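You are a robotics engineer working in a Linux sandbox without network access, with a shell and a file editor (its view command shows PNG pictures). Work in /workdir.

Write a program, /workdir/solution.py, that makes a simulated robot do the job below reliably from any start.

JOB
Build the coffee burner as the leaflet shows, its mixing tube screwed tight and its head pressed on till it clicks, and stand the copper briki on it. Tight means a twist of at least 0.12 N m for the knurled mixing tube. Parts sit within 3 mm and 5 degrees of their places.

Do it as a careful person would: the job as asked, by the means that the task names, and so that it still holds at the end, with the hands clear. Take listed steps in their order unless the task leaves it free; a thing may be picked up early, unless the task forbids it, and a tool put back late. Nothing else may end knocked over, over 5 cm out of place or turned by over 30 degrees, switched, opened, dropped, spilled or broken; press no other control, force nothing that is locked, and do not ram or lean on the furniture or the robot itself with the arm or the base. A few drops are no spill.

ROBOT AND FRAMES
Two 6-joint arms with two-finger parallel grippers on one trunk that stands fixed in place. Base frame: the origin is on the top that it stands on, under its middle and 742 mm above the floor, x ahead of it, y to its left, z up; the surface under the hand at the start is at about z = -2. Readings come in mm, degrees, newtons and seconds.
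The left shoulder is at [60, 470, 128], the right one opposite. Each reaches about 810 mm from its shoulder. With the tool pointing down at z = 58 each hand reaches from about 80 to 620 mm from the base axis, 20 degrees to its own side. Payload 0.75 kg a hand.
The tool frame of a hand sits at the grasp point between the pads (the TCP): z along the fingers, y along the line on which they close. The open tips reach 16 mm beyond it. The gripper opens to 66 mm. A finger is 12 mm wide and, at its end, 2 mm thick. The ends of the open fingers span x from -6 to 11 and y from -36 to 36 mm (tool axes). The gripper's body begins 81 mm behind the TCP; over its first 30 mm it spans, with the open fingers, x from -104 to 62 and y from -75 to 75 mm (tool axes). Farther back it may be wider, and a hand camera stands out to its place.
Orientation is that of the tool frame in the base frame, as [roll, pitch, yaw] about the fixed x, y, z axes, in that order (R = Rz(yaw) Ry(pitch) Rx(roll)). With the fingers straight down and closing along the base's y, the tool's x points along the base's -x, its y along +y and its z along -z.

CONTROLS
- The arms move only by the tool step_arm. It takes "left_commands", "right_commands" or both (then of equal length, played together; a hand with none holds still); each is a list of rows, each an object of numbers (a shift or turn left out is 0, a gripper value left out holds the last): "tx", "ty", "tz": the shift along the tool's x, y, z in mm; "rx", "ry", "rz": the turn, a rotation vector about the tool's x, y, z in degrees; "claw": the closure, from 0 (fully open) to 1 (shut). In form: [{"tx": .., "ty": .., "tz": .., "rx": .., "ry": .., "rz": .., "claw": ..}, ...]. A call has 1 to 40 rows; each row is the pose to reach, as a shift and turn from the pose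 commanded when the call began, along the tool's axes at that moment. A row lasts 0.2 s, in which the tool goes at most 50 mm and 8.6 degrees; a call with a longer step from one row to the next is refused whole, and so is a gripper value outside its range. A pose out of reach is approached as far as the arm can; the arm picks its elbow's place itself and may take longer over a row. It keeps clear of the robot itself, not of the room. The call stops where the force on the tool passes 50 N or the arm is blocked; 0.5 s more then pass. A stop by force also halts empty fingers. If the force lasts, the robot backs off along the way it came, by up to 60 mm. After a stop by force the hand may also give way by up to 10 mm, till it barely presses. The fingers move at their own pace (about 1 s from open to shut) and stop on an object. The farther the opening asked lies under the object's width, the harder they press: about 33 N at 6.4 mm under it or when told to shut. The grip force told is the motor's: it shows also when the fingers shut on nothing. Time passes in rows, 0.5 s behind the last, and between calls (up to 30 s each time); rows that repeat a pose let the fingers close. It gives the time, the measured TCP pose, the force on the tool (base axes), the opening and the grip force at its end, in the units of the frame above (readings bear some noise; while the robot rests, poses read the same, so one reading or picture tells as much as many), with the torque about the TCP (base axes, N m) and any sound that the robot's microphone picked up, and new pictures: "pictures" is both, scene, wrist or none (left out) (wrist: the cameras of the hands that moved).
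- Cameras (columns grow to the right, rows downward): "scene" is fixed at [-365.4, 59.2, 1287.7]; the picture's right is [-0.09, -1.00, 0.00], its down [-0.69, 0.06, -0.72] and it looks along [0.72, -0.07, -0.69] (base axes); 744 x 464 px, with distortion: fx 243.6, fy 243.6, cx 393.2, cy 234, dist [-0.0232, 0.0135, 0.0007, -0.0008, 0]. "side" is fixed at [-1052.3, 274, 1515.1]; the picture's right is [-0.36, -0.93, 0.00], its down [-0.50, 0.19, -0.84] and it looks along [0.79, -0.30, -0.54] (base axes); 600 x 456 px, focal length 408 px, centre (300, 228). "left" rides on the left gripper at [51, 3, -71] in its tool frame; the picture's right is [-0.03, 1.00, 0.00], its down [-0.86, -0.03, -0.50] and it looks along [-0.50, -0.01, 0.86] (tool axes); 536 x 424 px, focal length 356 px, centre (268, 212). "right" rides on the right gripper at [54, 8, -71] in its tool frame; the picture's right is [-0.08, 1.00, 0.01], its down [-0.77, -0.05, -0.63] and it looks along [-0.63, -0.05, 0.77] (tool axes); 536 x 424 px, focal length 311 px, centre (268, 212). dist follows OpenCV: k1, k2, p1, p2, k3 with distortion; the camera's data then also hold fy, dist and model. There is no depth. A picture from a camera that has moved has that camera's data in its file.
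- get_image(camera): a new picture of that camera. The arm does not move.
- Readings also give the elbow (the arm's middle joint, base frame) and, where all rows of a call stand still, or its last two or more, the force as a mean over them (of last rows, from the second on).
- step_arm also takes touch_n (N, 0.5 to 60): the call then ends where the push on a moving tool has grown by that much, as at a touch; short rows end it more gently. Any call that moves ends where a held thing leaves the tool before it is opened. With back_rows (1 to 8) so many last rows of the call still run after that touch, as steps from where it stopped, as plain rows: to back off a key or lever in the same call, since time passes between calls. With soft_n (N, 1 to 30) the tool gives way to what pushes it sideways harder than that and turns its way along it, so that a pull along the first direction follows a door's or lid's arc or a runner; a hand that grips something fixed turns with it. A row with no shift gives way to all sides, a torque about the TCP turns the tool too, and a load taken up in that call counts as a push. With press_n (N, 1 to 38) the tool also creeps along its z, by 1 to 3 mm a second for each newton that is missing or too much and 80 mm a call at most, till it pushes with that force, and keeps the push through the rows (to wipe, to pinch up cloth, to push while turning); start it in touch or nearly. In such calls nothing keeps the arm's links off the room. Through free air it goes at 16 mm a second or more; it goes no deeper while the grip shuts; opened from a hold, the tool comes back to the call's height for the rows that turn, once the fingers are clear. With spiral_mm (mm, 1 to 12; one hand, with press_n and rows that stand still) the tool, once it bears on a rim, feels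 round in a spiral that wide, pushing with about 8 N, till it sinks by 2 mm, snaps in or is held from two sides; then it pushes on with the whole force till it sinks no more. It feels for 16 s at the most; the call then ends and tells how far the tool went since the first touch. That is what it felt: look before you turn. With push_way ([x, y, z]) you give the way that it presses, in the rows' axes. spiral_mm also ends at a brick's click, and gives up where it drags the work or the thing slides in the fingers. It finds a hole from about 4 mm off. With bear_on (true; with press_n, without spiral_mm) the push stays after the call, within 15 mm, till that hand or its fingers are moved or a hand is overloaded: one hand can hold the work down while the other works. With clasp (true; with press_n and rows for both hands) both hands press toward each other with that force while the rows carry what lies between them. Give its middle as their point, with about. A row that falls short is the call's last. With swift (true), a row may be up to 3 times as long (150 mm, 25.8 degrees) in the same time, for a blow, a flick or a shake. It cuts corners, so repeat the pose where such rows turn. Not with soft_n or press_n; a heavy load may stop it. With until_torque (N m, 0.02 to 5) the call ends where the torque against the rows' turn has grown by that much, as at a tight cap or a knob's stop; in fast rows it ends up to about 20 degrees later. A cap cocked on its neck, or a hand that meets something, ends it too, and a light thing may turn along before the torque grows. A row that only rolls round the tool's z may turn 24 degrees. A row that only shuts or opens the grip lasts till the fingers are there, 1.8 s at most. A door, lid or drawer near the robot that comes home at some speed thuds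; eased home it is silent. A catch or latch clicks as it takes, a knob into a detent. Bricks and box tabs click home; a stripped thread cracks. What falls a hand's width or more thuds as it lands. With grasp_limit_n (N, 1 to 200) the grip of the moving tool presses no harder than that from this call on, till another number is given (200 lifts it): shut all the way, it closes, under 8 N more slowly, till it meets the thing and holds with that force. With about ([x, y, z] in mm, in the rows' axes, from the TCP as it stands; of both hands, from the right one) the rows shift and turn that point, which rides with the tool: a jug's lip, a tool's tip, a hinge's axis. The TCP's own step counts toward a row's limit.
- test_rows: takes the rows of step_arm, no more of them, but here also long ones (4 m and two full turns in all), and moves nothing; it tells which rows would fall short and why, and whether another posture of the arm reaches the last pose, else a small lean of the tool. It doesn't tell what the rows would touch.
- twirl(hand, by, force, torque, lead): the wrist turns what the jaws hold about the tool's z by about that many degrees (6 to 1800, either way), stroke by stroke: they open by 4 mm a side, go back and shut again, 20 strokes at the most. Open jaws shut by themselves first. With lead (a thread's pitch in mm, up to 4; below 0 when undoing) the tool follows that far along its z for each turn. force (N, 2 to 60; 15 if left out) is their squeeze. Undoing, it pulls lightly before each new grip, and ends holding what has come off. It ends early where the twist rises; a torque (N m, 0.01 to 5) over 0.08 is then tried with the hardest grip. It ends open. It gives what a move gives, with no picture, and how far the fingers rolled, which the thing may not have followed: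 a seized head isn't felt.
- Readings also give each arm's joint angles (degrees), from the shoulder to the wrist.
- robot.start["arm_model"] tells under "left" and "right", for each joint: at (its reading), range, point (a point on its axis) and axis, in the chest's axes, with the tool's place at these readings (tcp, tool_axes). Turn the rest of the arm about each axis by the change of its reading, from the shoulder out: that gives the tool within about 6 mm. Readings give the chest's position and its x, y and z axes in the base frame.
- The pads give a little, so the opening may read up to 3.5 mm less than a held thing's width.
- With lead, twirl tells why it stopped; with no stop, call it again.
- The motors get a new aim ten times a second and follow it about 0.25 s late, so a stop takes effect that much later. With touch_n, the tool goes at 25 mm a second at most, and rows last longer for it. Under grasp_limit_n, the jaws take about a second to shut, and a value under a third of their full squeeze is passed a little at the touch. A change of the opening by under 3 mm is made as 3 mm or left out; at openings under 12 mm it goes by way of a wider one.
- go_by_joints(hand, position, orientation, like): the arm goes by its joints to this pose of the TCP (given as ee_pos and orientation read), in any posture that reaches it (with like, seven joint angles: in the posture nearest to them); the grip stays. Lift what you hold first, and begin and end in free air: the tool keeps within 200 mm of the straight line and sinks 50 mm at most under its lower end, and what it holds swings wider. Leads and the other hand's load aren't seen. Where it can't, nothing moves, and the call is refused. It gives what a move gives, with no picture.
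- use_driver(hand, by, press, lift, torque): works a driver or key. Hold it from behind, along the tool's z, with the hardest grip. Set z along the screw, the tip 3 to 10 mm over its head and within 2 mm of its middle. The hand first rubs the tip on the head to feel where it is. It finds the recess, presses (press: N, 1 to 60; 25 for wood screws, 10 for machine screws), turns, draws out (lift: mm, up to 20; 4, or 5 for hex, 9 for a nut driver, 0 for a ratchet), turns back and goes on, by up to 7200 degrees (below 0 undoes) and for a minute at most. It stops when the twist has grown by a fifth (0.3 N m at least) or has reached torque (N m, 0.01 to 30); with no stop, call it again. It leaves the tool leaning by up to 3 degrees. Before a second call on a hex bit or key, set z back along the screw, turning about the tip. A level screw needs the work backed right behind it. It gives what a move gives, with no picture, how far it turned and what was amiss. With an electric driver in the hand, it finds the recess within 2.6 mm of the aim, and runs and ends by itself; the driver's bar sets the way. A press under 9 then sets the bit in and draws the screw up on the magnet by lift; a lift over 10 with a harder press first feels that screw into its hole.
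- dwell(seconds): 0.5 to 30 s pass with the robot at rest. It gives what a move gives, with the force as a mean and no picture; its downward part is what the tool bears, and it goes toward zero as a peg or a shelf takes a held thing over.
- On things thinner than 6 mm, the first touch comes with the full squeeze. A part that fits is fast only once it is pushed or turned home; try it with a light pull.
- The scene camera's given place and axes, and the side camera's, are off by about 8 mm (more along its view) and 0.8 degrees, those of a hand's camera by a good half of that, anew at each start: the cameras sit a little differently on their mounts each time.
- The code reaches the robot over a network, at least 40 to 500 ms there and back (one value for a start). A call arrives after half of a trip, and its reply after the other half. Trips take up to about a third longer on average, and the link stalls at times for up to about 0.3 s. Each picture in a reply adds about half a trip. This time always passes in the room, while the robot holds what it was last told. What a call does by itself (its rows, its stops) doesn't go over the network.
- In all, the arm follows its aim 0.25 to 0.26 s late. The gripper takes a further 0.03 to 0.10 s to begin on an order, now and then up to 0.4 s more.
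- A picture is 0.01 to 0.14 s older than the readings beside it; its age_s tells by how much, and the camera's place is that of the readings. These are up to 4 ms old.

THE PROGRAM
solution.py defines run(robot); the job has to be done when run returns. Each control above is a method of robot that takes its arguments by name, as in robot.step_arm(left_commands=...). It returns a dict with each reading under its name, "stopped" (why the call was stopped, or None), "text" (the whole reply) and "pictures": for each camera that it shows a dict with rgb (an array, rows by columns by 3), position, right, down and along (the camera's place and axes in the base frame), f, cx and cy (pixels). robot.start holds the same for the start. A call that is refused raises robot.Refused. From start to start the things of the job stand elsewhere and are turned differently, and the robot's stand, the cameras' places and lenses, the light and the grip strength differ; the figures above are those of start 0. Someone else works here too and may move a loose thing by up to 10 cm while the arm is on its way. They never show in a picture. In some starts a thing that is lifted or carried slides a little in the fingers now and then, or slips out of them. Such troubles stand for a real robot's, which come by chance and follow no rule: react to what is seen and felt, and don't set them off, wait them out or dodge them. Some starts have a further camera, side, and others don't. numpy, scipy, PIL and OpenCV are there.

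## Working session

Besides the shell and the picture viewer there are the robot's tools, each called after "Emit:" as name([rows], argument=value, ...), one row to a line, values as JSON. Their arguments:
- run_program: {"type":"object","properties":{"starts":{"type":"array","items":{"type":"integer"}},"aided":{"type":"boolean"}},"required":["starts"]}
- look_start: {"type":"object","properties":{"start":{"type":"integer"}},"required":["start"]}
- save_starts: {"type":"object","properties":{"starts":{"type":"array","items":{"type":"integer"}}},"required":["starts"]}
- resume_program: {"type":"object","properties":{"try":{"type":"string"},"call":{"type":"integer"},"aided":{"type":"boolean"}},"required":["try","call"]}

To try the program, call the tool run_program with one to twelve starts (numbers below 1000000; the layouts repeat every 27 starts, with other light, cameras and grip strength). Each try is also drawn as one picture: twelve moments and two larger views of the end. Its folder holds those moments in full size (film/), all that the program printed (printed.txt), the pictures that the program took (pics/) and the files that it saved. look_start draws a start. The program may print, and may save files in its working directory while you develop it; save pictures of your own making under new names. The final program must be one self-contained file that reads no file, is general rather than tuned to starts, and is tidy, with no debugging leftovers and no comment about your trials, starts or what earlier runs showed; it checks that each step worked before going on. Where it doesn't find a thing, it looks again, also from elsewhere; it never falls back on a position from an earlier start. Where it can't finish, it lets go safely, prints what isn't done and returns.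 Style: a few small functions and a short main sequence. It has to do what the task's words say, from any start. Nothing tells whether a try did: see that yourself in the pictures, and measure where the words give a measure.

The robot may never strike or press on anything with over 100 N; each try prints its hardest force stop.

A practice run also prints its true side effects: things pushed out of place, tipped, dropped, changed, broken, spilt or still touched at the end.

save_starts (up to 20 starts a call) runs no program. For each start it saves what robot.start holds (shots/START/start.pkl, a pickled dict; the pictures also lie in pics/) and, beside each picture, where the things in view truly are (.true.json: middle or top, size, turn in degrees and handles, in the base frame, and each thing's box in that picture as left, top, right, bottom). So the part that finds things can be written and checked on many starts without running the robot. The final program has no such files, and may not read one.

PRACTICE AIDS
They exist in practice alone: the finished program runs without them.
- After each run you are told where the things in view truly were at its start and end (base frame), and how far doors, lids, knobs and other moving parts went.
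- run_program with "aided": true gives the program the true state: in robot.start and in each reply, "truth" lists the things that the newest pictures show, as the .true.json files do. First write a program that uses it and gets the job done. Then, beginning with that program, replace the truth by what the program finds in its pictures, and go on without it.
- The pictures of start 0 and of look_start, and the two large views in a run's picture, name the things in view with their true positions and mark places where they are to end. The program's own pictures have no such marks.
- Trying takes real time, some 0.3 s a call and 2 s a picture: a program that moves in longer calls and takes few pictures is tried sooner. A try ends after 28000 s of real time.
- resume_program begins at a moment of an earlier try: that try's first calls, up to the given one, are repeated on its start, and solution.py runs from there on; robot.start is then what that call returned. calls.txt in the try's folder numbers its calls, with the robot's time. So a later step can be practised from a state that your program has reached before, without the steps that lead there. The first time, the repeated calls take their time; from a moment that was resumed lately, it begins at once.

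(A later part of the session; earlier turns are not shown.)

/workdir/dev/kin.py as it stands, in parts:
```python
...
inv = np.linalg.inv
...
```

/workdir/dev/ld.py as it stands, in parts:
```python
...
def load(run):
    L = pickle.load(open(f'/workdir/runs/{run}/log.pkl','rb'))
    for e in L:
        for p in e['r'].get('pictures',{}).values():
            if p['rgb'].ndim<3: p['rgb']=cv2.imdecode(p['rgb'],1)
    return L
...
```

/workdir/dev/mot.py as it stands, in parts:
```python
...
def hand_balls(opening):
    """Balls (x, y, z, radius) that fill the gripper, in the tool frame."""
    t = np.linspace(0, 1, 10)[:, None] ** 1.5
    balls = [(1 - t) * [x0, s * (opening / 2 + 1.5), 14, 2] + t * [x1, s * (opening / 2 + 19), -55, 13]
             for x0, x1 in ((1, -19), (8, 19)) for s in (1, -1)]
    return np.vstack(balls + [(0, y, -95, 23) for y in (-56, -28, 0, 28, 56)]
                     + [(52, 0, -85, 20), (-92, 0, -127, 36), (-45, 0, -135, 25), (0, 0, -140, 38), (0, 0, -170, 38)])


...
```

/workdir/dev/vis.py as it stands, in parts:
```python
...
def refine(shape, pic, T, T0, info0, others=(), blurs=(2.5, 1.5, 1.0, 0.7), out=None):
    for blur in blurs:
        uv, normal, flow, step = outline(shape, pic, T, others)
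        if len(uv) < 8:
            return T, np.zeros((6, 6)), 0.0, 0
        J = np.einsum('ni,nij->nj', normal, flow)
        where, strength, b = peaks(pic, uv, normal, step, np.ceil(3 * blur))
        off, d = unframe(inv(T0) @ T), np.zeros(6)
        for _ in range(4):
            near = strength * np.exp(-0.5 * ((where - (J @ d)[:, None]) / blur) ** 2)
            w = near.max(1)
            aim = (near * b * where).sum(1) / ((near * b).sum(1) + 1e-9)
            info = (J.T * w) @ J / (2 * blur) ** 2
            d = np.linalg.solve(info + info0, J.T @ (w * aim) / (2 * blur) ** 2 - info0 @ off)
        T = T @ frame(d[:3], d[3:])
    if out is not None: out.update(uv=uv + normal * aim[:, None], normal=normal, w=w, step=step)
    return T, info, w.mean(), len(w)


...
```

View /workdir/tmp/a.png

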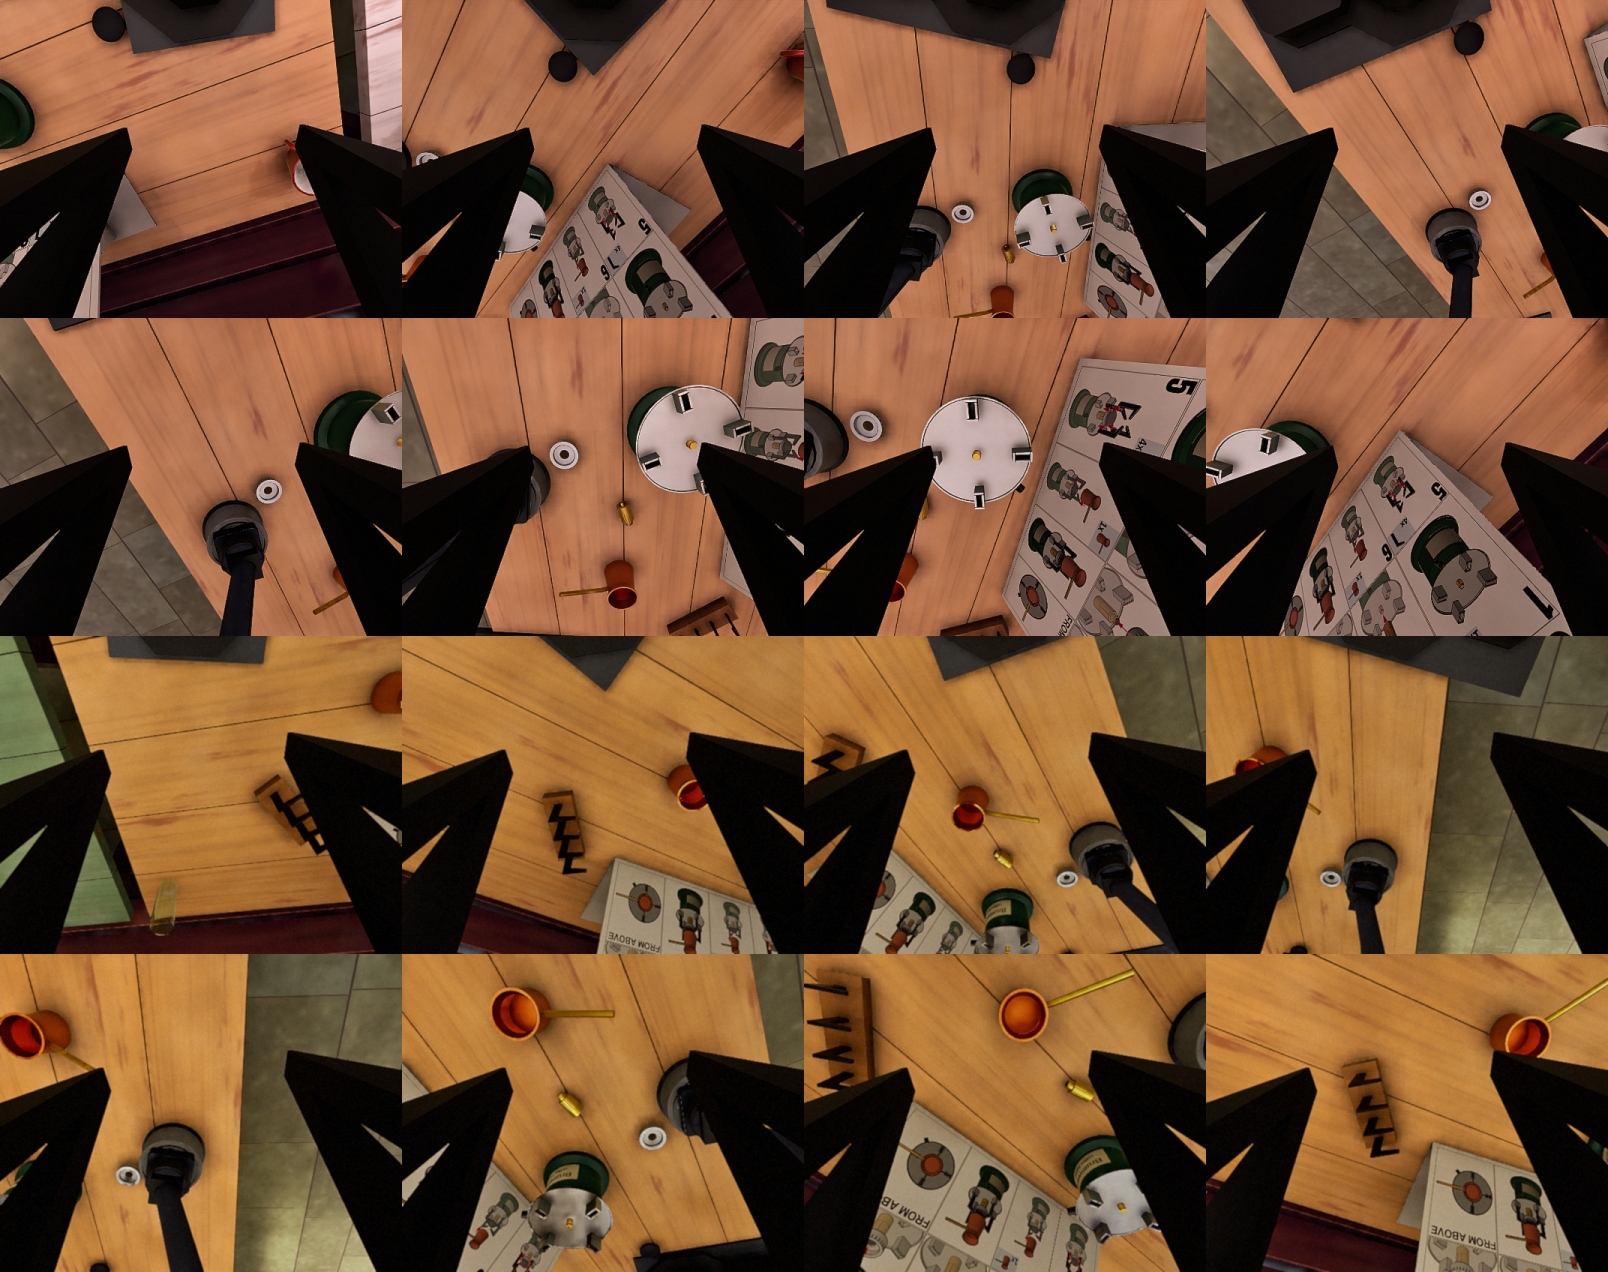

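```bash
mkdir -p /workdir/src && cd /workdir/src && cat > a_geo.py <<'E'
"""Builds the coffee burner (tube, head, cap, four pot rests) and stands the briki on it.

Lengths are in mm and angles in radians. A pose is a 4 x 4 matrix in the base frame.
"""
from itertools import product

import cv2
import numpy as np
from numpy.linalg import inv, norm
from scipy.optimize import least_squares
from scipy.spatial import ConvexHull
from scipy.spatial.transform import Rotation


class Trouble(Exception):
    """A step did not work out."""


# ---------------------------------------------------------------- geometry

UP = np.array([0.0, 0.0, 1.0])


def frame(shift=(0, 0, 0), turn=None):
    T = np.eye(4)
    T[:3, 3] = shift
    if turn is not None:
        T[:3, :3] = Rotation.from_rotvec(np.array(turn, float)).as_matrix()
    return T


def unframe(T):
    return np.r_[T[:3, 3], Rotation.from_matrix(T[:3, :3]).as_rotvec()]


def rot(axis, angle):
    i, j = {'x': (1, 2), 'y': (2, 0), 'z': (0, 1)}[axis]
    T = np.eye(4)
    T[i, i] = T[j, j] = np.cos(angle)
    T[j, i] = np.sin(angle)
    T[i, j] = -T[j, i]
    return T


def up(height):
    return frame(height * UP)


def turns(n):
    return [rot('z', 2 * np.pi * k / n) for k in range(n)]


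def apply(T, points):
    return np.asarray(points, float) @ T[:3, :3].T + T[:3, 3]


def apart(A, B):
    return norm(A[:3, 3] - B[:3, 3])


def spread(pose, sigmas, axes=None):
    """Covariance of a pose that may shift along and turn about `axes` (by default those of the base)."""
    T = inv(pose) @ (frame(pose[:3, 3]) if axes is None else axes)
    R = T[:3, :3]
    A = np.block([[R, np.cross(T[:3, 3], R.T).T], [np.zeros((3, 3)), R]]) * sigmas
    return A @ A.T


# ---------------------------------------------------------------- kinematics

SIDE = {'left': -1.0, 'right': 1.0}
UPPER, FORE, TOOL, CRANK = 305.9, 300.0, 199.8, np.radians(11.22)
LOWEST, HIGHEST = np.radians([[-170, -90, 32, -160, 14, -166], [170, 66, 168, 160, 121, 166]])


def shoulder(hand):
    return np.array([60.0, -470.0 * SIDE[hand], 128.0])


def upper_arm(hand, q):
    return frame(shoulder(hand)) @ rot('z', q[0]) @ rot('y', q[1] + CRANK)


def forward(hand, q):
    forearm = upper_arm(hand, q) @ up(UPPER) @ rot('y', q[2] - CRANK) @ up(FORE)
    return forearm @ rot('z', q[3]) @ rot('y', q[4]) @ rot('z', q[5]) @ up(TOOL)


def inverse(hand, T):
    w = T[:3, 3] - TOOL * T[:3, 2] - shoulder(hand)
    bend = np.arccos(min(1, (w @ w - UPPER ** 2 - FORE ** 2) / (2 * UPPER * FORE)))
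    lean = np.arctan2(np.hypot(w[0], w[1]), w[2]) - np.arctan2(FORE * np.sin(bend), UPPER + FORE * np.cos(bend))
    waist = np.arctan2(w[1], w[0])
    M = (rot('z', waist) @ rot('y', lean + bend)).T @ T
    return np.array([waist, lean - CRANK, bend + CRANK, np.arctan2(M[1, 2], M[0, 2]),
                     np.arctan2(np.hypot(M[0, 2], M[1, 2]), M[2, 2]), np.arctan2(M[2, 1], -M[2, 0])])


def jacobian(hand, q, point):
    """How a point that rides with the tool shifts and turns per radian of each joint."""
    back = inv(forward(hand, q)) @ frame(point)
    return np.array([unframe(frame(-point) @ forward(hand, q + e) @ back) for e in 1e-5 * np.eye(6)]).T / 1e-5


def read_pose(reply, hand):
    turn = Rotation.from_euler('xyz', reply[hand + '_orientation'], degrees=True)
    return frame(reply[hand + '_ee_pos'], turn.as_rotvec())


def read_joints(reply, hand):
    """The joint readings, which come rounded, sharpened with the pose reading."""
    s = SIDE[hand]
    q = np.radians(np.delete(reply[hand + '_joint angles'], 2) * [s, 1, 1, s, 1, s])
    T, F = read_pose(reply, hand), forward(hand, q)
    noise = np.repeat([0.2, 1e-3], 3)
    miss = np.r_[T[:3, 3] - F[:3, 3], unframe(T @ inv(F))[3:]] / noise
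    J = jacobian(hand, q, T[:3, 3]) / noise[:, None]
    return q + np.linalg.solve(J.T @ J + np.eye(6) / 5e-4 ** 2, J.T @ miss)


def overhead(hand, swing, reach, height):
    """Joints for a hand that points down, swung toward the middle by so many degrees."""
    T = frame(shoulder(hand) * (1, 1, 0)) @ rot('z', np.radians(swing) * SIDE[hand]) @ frame((reach, 0, height))
    return inverse(hand, T @ rot('y', np.pi + 0.15))


E
cat > b_shapes.py <<'E'
# ---------------------------------------------------------------- shapes

def lathe(*rings, sides=36):
    a = np.arange(sides) * 2 * np.pi / sides
    return np.vstack([np.c_[r * np.cos(a), r * np.sin(a), np.full(sides, z)] for r, z in rings])


def box(xs, ys, zs):
    return np.array(list(product(xs, ys, zs)), float)


class Shape:
    """A union of convex pieces, with points along the edges that a camera can see.

    `rims` are the edges of hollows. `shade` tells whether the faces look darker (-1) or lighter (1) than
    what is behind them, or either (0); the first `bright` pieces have light tops.
    """

    def __init__(self, pieces, rims=(), bright=0, shade=-1, step=2.0, size=1.0):
        self.pieces = [size * p for p in pieces]
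        self.corners = np.vstack(self.pieces)
        self.low, self.high = self.corners.min(0), self.corners.max(0)
        hulls = [ConvexHull(p) for p in self.pieces]
        self.planes = [np.unique(h.equations.round(5), axis=0) for h in hulls]
        lines = [(size * a, size * b, UP, UP, -1, 1, -1) for rim in rims for a, b in zip(rim, np.roll(rim, -1, 0))]
        for k, h in enumerate(hulls):
            for i, j in zip(np.repeat(np.arange(h.nsimplex), 3), h.neighbors.ravel()):
                n1, n2 = h.equations[i, :3], h.equations[j, :3]
                a, b = h.points[np.intersect1d(h.simplices[i], h.simplices[j])]
                if n1 @ n2 < 0.9999 and np.cross(n1, n2) @ (b - a) > 0:
                    lines.append((a, b, n1, n2, *(1 if k < bright and n[2] > 0.9 else shade for n in (n1, n2)), k))
        rows = []
        for a, b, *faces in lines:
            n = max(1, round(norm(b - a) / step))
            rows += [np.hstack([a + (b - a) * (i + 0.5) / n, (b - a) / norm(b - a), *faces]) for i in range(n)]
        rows = np.array(rows)
        piece = rows[:, 14:]
        seam = (self.gaps(rows[:, :3]) < 0.02) & (piece != np.arange(len(pieces))) & (piece >= 0)
        crease = self.gaps(rows[:, :3] + 0.1 * (rows[:, 6:9] + rows[:, 9:12])) < 0
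        rows = rows[~seam.any(1) | crease.any(1)]
        self.points, self.along, self.n1, self.n2, self.shades, self.piece = np.split(rows, [3, 6, 9, 12, 14], axis=1)

    def gaps(self, points):
        """About how far each point lies outside each piece."""
        return np.array([(points @ p[:, :3].T + p[:, 3]).max(1) for p in self.planes]).T

    def hides(self, eye, points, grow=-0.05):
        hidden = np.zeros(len(points), bool)
        for p in self.planes:
            slope = (points - eye) @ p[:, :3].T + 1e-9
            t = (grow - p[:, :3] @ eye - p[:, 3]) / slope
            hidden |= np.where(slope < 0, t, 0).max(1) < np.minimum(np.where(slope > 0, t, 1).min(1), 1)
        return hidden

    def edges(self, eye):
        """The edge points seen from `eye`, their directions and the sign of the step in brightness there."""
        view = eye - self.points
        a, b = (view * self.n1).sum(1) > 0, (view * self.n2).sum(1) > 0
        step = np.sign(a * self.shades[:, 0] - b * self.shades[:, 1])
        i = np.flatnonzero((a != b) | (step != 0))
        i = i[~self.hides(eye, self.points[i]) | (self.piece[i, 0] < 0)]
        return self.points[i], self.along[i], step[i]


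def make_shapes(size):
    """The kit at a given scale. Each part has its origin under its foot."""
    socket = box((39.6, 60.4), (-5.45, 5.45), (91.4, 112))
    slot = np.array([(42, -3, 112), (58, -3, 112), (58, 3, 112), (42, 3, 112)])
    body = [lathe((62.7, 88.6), (62.7, 93.4), sides=72), *[apply(t, socket) for t in turns(4)],
            lathe((60, 0), (60, 4)), lathe((45, 3), (45, 88.6)), lathe((4.75, 91.4), (4.75, 101.3), sides=16)]
    arm = np.vstack([box([-7], (-2, 2), (58.3, 68.6)), box([-36], (-2, 2), (63.4, 68.6))])
    handle = apply(frame((24.2, 0, 49.8)) @ rot('y', 1.174), lathe((3.5, 0), (3.5, 90), sides=12))
    kit = {
        'body': dict(pieces=body, rims=[lathe((60.9, 93.4), sides=72)] + [apply(t, slot) for t in turns(4)],
                     bright=5, step=3),
        'tube': dict(pieces=[lathe((11, 0), (11, 31.1)), lathe((7, 31.1), (7, 38.4), (5.4, 40))], shade=0),
        'head': dict(pieces=[lathe((21.2, 0), (21.2, 15), sides=48)], rims=[lathe((16.5, 15)), lathe((7.2, 9.1))],
                     bright=1),
        'cap': dict(pieces=[lathe((21.8, 8), (21.8, 12.7), sides=64), lathe((15, 0), (15.5, 8))]),
        'rest': dict(pieces=[box((-7, 7), (-2, 2), (0, 68.6)), arm], step=1.5),
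        'briki': dict(pieces=[lathe((22.5, 48.8), (27, 62.5)), lathe((27.4, 0), (28.6, 1.8), (22.5, 48.8)), handle],
                      rims=[lathe((24.2, 62.5))], bright=1, shade=0, step=2.5),
        'rack': dict(pieces=[box((-26, 26), (-70, 70), (0, 21))], step=3)}
    return {kind: Shape(**drawing, size=size) for kind, drawing in kit.items()}


def fingers(opening, length=54):
    tip, root = box((-0.6, 9.2), (0.05, 1.6), [15.5]), box((-20.2, 19.9), (5.46, 25.6), [-38.3])
    finger = np.vstack([tip, tip + (root - tip) * length / 54]) + (0, opening / 2, 0)
    return [finger, finger * (1, -1, 1)]


def hand_balls(opening):
    """Balls (x, y, z, radius) that fill the gripper, in the tool frame."""
    t = np.linspace(0, 1, 10)[:, None] ** 1.5
    balls = [(1 - t) * [x0, s * (opening / 2 + 1.5), 14, 2] + t * [x1, s * (opening / 2 + 19), -55, 13]
             for x0, x1 in ((1, -19), (8, 19)) for s in (1, -1)]
    return np.vstack(balls + [(0, y, -95, 23) for y in (-56, -28, 0, 28, 56)]
                     + [(52, 0, -85, 20), (-92, 0, -127, 36), (-45, 0, -135, 25), (0, 0, -140, 38), (0, 0, -170, 38)])


OPEN = 66.0
OPEN_FINGERS = Shape(fingers(OPEN), step=1)
MAST = Shape([lathe((56, -10), (56, 50)), lathe((48, 50), (48, 100)), lathe((30, 100), (30, 900))], step=50)
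PEDESTAL = Shape([lathe((100, -140), (100, -100), (72, -60), (72, 30)), box((-200, 105), (-105, 105), (-150, -125))],
                 step=50)
LEAFLET = Shape([np.vstack([box((0, 205), (-225, 225), [0]), box([102], (-225, 225), [282])])], shade=0, step=8)


E
cat > c_vis.py <<'E'
# ---------------------------------------------------------------- fitting shapes to pictures

NUDGES = [frame(e[:3], e[3:]) for e in 1e-4 * np.eye(6)]


def sample(image, pixels, mode=cv2.INTER_LINEAR):
    pixels = np.asarray(pixels, np.float32)
    values = cv2.remap(image, pixels.reshape(len(pixels), -1, 2), None, mode)
    return values.reshape(pixels.shape[:-1] + image.shape[2:])


class Picture:
    """A picture from a hand's camera, and where its fingers leave it `free`."""

    def __init__(self, arm, data):
        self.arm, self.joints, self.opening = arm, arm.joints, arm.opening
        self.rgb = np.ascontiguousarray(data['rgb'])
        self.f = np.array([data['f'], data.get('fy', data['f'])])
        self.centre = np.array([data['cx'], data['cy']]) - 0.5
        self.tone = cv2.GaussianBlur(np.sqrt(self.rgb.astype(np.float32) + 60) * 26, (0, 0), 0.7)
        self.free = np.ones(self.rgb.shape[:2], np.uint8)
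        gx, gy = cv2.Sobel(self.tone, -1, 1, 0), cv2.Sobel(self.tone, -1, 0, 1)
        way = np.arctan2(2 * (gx * gy).sum(2), (gx * gx - gy * gy).sum(2)) / 2
        plain = cv2.Canny(gx.astype(np.int16), gy.astype(np.int16), 28, 50, L2gradient=True) == 0
        masks = [plain | (np.abs(np.sin(way - k * np.pi / 12)) > 0.3) for k in range(12)]
        self.to_edge = np.array([cv2.distanceTransform(m.astype(np.uint8), cv2.DIST_L2, 3) for m in masks], np.float16)

    @property
    def pose(self):
        return forward(self.arm.hand, self.joints + self.arm.offset) @ self.arm.eye

    def project(self, points):
        return points[..., :2] / np.maximum(points[..., 2:], 1.0) * self.f + self.centre

    def mask_fingers(self):
        for finger in fingers(self.opening, 80):
            corners = self.project(apply(inv(self.arm.eye), finger)).astype(np.int32)
            cv2.fillConvexPoly(self.free, cv2.convexHull(corners), 0)
        self.free = cv2.erode(self.free, np.ones((9, 9)), borderValue=0)


def outline(shape, pic, T, others=()):
    """Visible edge pixels of a shape at pose T (camera frame): normals, motion with the shape, brightness step."""
    points, along, step = shape.edges(inv(T)[:3, 3])
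    seen = apply(T, points)
    pixels = pic.project(seen)
    tangent = pic.project(apply(T, points + 0.1 * along)) - pixels
    length = norm(tangent, axis=1)
    keep = (seen[:, 2] > 30) & (length * seen[:, 2] > 0.025 * pic.f[0]) & (sample(pic.free, pixels, cv2.INTER_NEAREST) > 0)
    for other, pose in others:
        keep &= ~other.hides(inv(pose)[:3, 3], apply(inv(pose), seen), 1.0)
    normal = (tangent[:, ::-1] * [1, -1])[keep] / length[keep, None]
    flow = np.stack([(pic.project(apply(T @ nudge, points)) - pixels)[keep] / 1e-4 for nudge in NUDGES], -1)
    return pixels[keep], normal, flow, step[keep]


def edges_across(pic, pixels, normal, step, reach):
    """Offsets, credit (0 to 1) and contrast of the picture's edges along the normals of an outline."""
    s = np.arange(-reach - 1, reach + 1.1, 0.5)
    line = pixels[:, None] + s[:, None] * normal[:, None]
    tone = sum(sample(pic.tone, line + k * (normal[:, ::-1] * [1, -1])[:, None]) for k in (-1, 0, 1)) / 3
    rise = (tone[:, 3:] - tone[:, :-3]) / 1.5
    contrast = norm(rise * (rise * step[:, None, None] >= 0), axis=2)
    a, b, c = contrast[:, :-2], contrast[:, 1:-1], contrast[:, 2:]
    peak = (b > a) & (b >= c)
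    offset = s[2:-3] + 0.25 + 0.25 * (c - a) / np.maximum(2 * b - a - c, 1e-6) * peak
    return offset, peak * b ** 3 / (b ** 3 + 9.0 ** 3), b


def snap(shape, pic, T, guess, cov, others):
    """Pulls an outline onto the nearest edges. Gives the pose, its information and the share of it that matched."""
    for blur in (2.5, 1.5, 1.0, 0.7):
        pixels, normal, flow, step = outline(shape, pic, T, others)
        if len(pixels) < 12:
            return T, np.zeros((6, 6)), 0.0
        J = np.einsum('ni,nij->nj', normal, flow)
        offset, credit, contrast = edges_across(pic, pixels, normal, step, np.ceil(3 * blur))
        pull, change = inv(cov) @ unframe(inv(guess) @ T), np.zeros(6)
        for _ in range(4):
            near = credit * np.exp(-0.5 * ((offset - (J @ change)[:, None]) / blur) ** 2)
            aim = (near * contrast * offset).sum(1) / ((near * contrast).sum(1) + 1e-9)
            weighted = J.T * near.max(1) / (2 * blur) ** 2
            change = np.linalg.solve(weighted @ J + inv(cov), weighted @ aim - pull)
        T = T @ frame(change[:3], change[3:])
    return T, weighted @ J, near.max(1).mean()


def fit(shape, pic, guess, cov, others=()):
    """Searches round a guessed pose (camera frame) for the best match of a shape. Gives what `snap` gives."""
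    pixels, normal, flow, _ = outline(shape, pic, guess, others)
    if len(pixels) < 12:
        return guess, np.zeros((6, 6)), 0.0
    rng, root = np.random.default_rng(0), np.linalg.cholesky(cov)
    some = rng.permutation(len(pixels))[:120]
    way = np.round(np.arctan2(normal[some, 1], normal[some, 0]) * 12 / np.pi).astype(int) % 12
    flow = (flow[some] @ root).reshape(-1, 6)
    _, gain, axes = np.linalg.svd(flow / np.sqrt(len(some)), full_matrices=False)
    trials = 1.3 * rng.normal(size=(3000, 6))
    for blur in (5.0, 3.0, 1.5):
        moved = np.round(pixels[some] + (trials @ flow.T).reshape(len(trials), -1, 2)).astype(int)
        moved = moved.clip(0, np.array(pic.free.shape[::-1]) - 1)
        miss = pic.to_edge[way, moved[..., 1], moved[..., 0]].astype(np.float32) / blur
        best = trials[np.argsort(0.002 * (trials ** 2).sum(1) - (1 / (1 + miss ** 2)).mean(1))[:60]]
        jitter = (rng.normal(size=(1500, 6)) * 0.6 * blur / np.maximum(gain, blur)) @ axes
        trials = np.vstack([best, best.repeat(25, 0) + jitter])
    starts = [np.zeros(6)]
    for trial in best:
        if len(starts) < 5 and all(norm(gain * (axes @ (trial - s))) > 3 for s in starts):
            starts.append(trial)
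    fits = [snap(shape, pic, guess @ frame(*np.split(root @ s, 2)), guess, cov, others) for s in starts]
    return max(fits, key=lambda f: f[2])


E
cd /workdir; python - <<'E'
import pickle,numpy as np
for s in range(40):
    d=pickle.load(open(f'shots/{s}/start.pkl','rb'))
    print(s,[(p['rgb'].shape[:2],round(p['f']),p.get('fy'),p.get('dist'),p['cx'],p['cy']) for k,p in d['pictures'].items() if k in('left','right')], d['left_gripper_width'],d['right_gripper_width'],d['left_ee_pos'],d['right_ee_pos'])
E
```

```text
0 [((424, 536), 311, None, None, 268.0, 212.0), ((424, 536), 356, None, None, 268.0, 212.0)] 66.0 66.0 [299.9, 468.6, 317.7] [320.0, -467.0, 323.7]
1 [((424, 536), 312, None, None, 268.0, 212.0), ((424, 536), 342, None, None, 268.0, 212.0)] 66.0 66.0 [396.0, 468.5, 274.8] [304.0, -431.2, 281.5]
2 [((424, 536), 341, None, None, 268.0, 212.0), ((424, 536), 328, None, None, 268.0, 212.0)] 66.0 66.0 [331.6, 121.8, 236.9] [323.1, -139.1, 236.7]
3 [((424, 536), 286, None, None, 268.0, 212.0), ((424, 536), 326, None, None, 268.0, 212.0)] 66.0 66.0 [285.7, 30.9, 234.8] [348.4, -273.2, 236.3]
4 [((424, 536), 342, None, None, 268.0, 212.0), ((424, 536), 349, None, None, 268.0, 212.0)] 66.1 66.1 [286.9, 20.3, 237.1] [368.5, -342.5, 240.2]
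5 [((424, 536), 348, None, None, 268.0, 212.0), ((424, 536), 306, None, None, 268.0, 212.0)] 66.0 66.0 [395.4, 471.8, 261.6] [348.2, -437.3, 268.6]
6 [((424, 536), 342, None, None, 268.0, 212.0), ((424, 536), 323, None, None, 268.0, 212.0)] 65.9 65.9 [280.6, 69.1, 278.6] [336.9, -246.8, 236.9]
7 [((424, 536), 348, None, None, 268.0, 212.0), ((424, 536), 290, None, None, 268.0, 212.0)] 66.1 66.1 [317.3, 155.9, 238.1] [343.0, -74.4, 237.4]
8 [((424, 536), 347, None, None, 268.0, 212.0), ((424, 536), 312, None, None, 268.0, 212.0)] 66.0 66.0 [393.6, 470.8, 201.4] [278.2, -312.3, 336.7]
9 [((424, 536), 354, None, None, 268.0, 212.0), ((424, 536), 303, None, None, 268.0, 212.0)] 66.0 66.0 [349.7, 44.7, 234.1] [317.4, -272.8, 305.9]
10 [((424, 536), 309, None, None, 268.0, 212.0), ((424, 536), 323, None, None, 268.0, 212.0)] 65.9 65.9 [349.0, 45.0, 230.4] [332.3, -253.8, 282.3]
11 [((424, 536), 339, None, None, 268.0, 212.0), ((424, 536), 324, None, None, 268.0, 212.0)] 66.0 66.0 [286.6, 25.2, 235.5] [402.5, -379.8, 272.8]
12 [((424, 536), 316, None, None, 268.0, 212.0), ((424, 536), 287, None, None, 268.0, 212.0)] 66.0 66.0 [299.7, 470.0, 311.8] [344.6, -444.4, 318.1]
13 [((424, 536), 336, None, None, 268.0, 212.0), ((424, 536), 348, None, None, 268.0, 212.0)] 66.0 66.0 [287.5, 12.5, 236.1] [311.3, -279.4, 289.7]
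14 [((424, 536), 349, None, None, 268.0, 212.0), ((424, 536), 327, None, None, 268.0, 212.0)] 66.0 66.0 [299.9, 468.9, 317.4] [258.5, -383.4, 323.1]
15 [((424, 536), 341, None, None, 268.0, 212.0), ((424, 536), 328, None, None, 268.0, 212.0)] 66.1 66.1 [394.3, 470.4, 201.7] [394.4, -472.0, 201.8]
16 [((424, 536), 338, None, None, 268.0, 212.0), ((424, 536), 335, None, None, 268.0, 212.0)] 66.0 66.0 [347.9, 53.8, 235.6] [325.6, -262.6, 273.6]
17 [((424, 536), 288, None, None, 268.0, 212.0), ((424, 536), 341, None, None, 268.0, 212.0)] 66.0 66.0 [286.5, 27.9, 232.4] [393.4, -371.6, 234.9]
18 [((424, 536), 308, None, None, 268.0, 212.0), ((424, 536), 314, None, None, 268.0, 212.0)] 66.1 66.1 [328.3, 129.5, 240.2] [310.3, -167.7, 240.2]
19 [((424, 536), 303, None, None, 268.0, 212.0), ((424, 536), 350, None, None, 268.0, 212.0)] 66.0 66.0 [286.8, 15.6, 231.5] [286.5, -208.0, 282.4]
20 [((424, 536), 288, None, None, 268.0, 212.0), ((424, 536), 334, None, None, 268.0, 212.0)] 66.1 66.1 [323.6, 141.9, 236.8] [320.3, -147.1, 237.2]
21 [((424, 536), 358, None, None, 268.0, 212.0), ((424, 536), 337, None, None, 268.0, 212.0)] 66.0 66.0 [394.6, 469.1, 201.8] [297.2, -294.8, 339.6]
22 [((424, 536), 300, None, None, 268.0, 212.0), ((424, 536), 350, None, None, 268.0, 212.0)] 66.1 66.1 [286.2, 29.0, 241.3] [270.8, -228.2, 321.1]
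23 [((424, 536), 329, None, None, 268.0, 212.0), ((424, 536), 330, None, None, 268.0, 212.0)] 65.9 65.9 [393.9, 470.7, 201.4] [303.5, -367.4, 333.8]
24 [((424, 536), 316, None, None, 268.0, 212.0), ((424, 536), 360, None, None, 268.0, 212.0)] 66.0 66.0 [395.9, 471.0, 274.6] [391.3, -457.4, 282.6]
25 [((424, 536), 321, None, None, 268.0, 212.0), ((424, 536), 287, None, None, 268.0, 212.0)] 66.0 66.0 [336.5, 106.0, 239.7] [311.0, -165.1, 240.2]
26 [((424, 536), 319, None, None, 268.0, 212.0), ((424, 536), 301, None, None, 268.0, 212.0)] 66.0 66.0 [333.4, 115.7, 242.5] [316.7, -154.9, 279.5]
27 [((424, 536), 336, None, None, 268.0, 212.0), ((424, 536), 301, None, None, 268.0, 212.0)] 65.9 65.9 [395.9, 468.3, 283.9] [342.3, -431.0, 290.6]
28 [((424, 536), 309, None, None, 268.0, 212.0), ((424, 536), 360, None, None, 268.0, 212.0)] 66.0 66.0 [395.8, 468.3, 251.4] [309.1, -325.0, 258.4]
29 [((424, 536), 328, None, None, 268.0, 212.0), ((424, 536), 358, None, None, 268.0, 212.0)] 65.9 65.9 [270.4, 103.4, 278.4] [323.1, -139.5, 236.9]
30 [((424, 536), 357, None, None, 268.0, 212.0), ((424, 536), 340, None, None, 268.0, 212.0)] 66.0 66.0 [285.8, 32.6, 234.3] [393.6, -373.9, 236.4]
31 [((424, 536), 328, None, None, 268.0, 212.0), ((424, 536), 310, None, None, 268.0, 212.0)] 66.0 66.0 [287.0, 21.2, 237.2] [339.1, -244.2, 270.0]
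32 [((424, 536), 329, None, None, 268.0, 212.0), ((424, 536), 300, None, None, 268.0, 212.0)] 66.1 66.1 [395.8, 471.8, 274.1] [318.9, -417.5, 281.0]
33 [((424, 536), 327, None, None, 268.0, 212.0), ((424, 536), 331, None, None, 268.0, 212.0)] 66.0 66.0 [345.8, 68.5, 234.2] [378.5, -330.4, 236.8]
34 [((424, 536), 324, None, None, 268.0, 212.0), ((424, 536), 312, None, None, 268.0, 212.0)] 66.0 66.0 [308.8, 172.1, 238.1] [331.7, -116.0, 237.4]
35 [((424, 536), 348, None, None, 268.0, 212.0), ((424, 536), 341, None, None, 268.0, 212.0)] 65.9 65.9 [299.9, 470.0, 320.8] [258.3, -362.2, 327.3]
36 [((424, 536), 326, None, None, 268.0, 212.0), ((424, 536), 314, None, None, 268.0, 212.0)] 66.0 66.0 [340.1, 92.1, 234.7] [298.4, -189.6, 299.6]
37 [((424, 536), 327, None, None, 268.0, 212.0), ((424, 536), 286, None, None, 268.0, 212.0)] 66.0 66.0 [334.5, 110.5, 230.9] [309.6, -169.1, 260.6]
38 [((424, 536), 345, None, None, 268.0, 212.0), ((424, 536), 316, None, None, 268.0, 212.0)] 66.0 66.0 [395.1, 471.3, 231.5] [375.3, -352.6, 238.4]
39 [((424, 536), 305, None, None, 268.0, 212.0), ((424, 536), 346, None, None, 268.0, 212.0)] 66.1 66.1 [396.4, 470.5, 304.3] [282.1, -309.5, 312.1]
```

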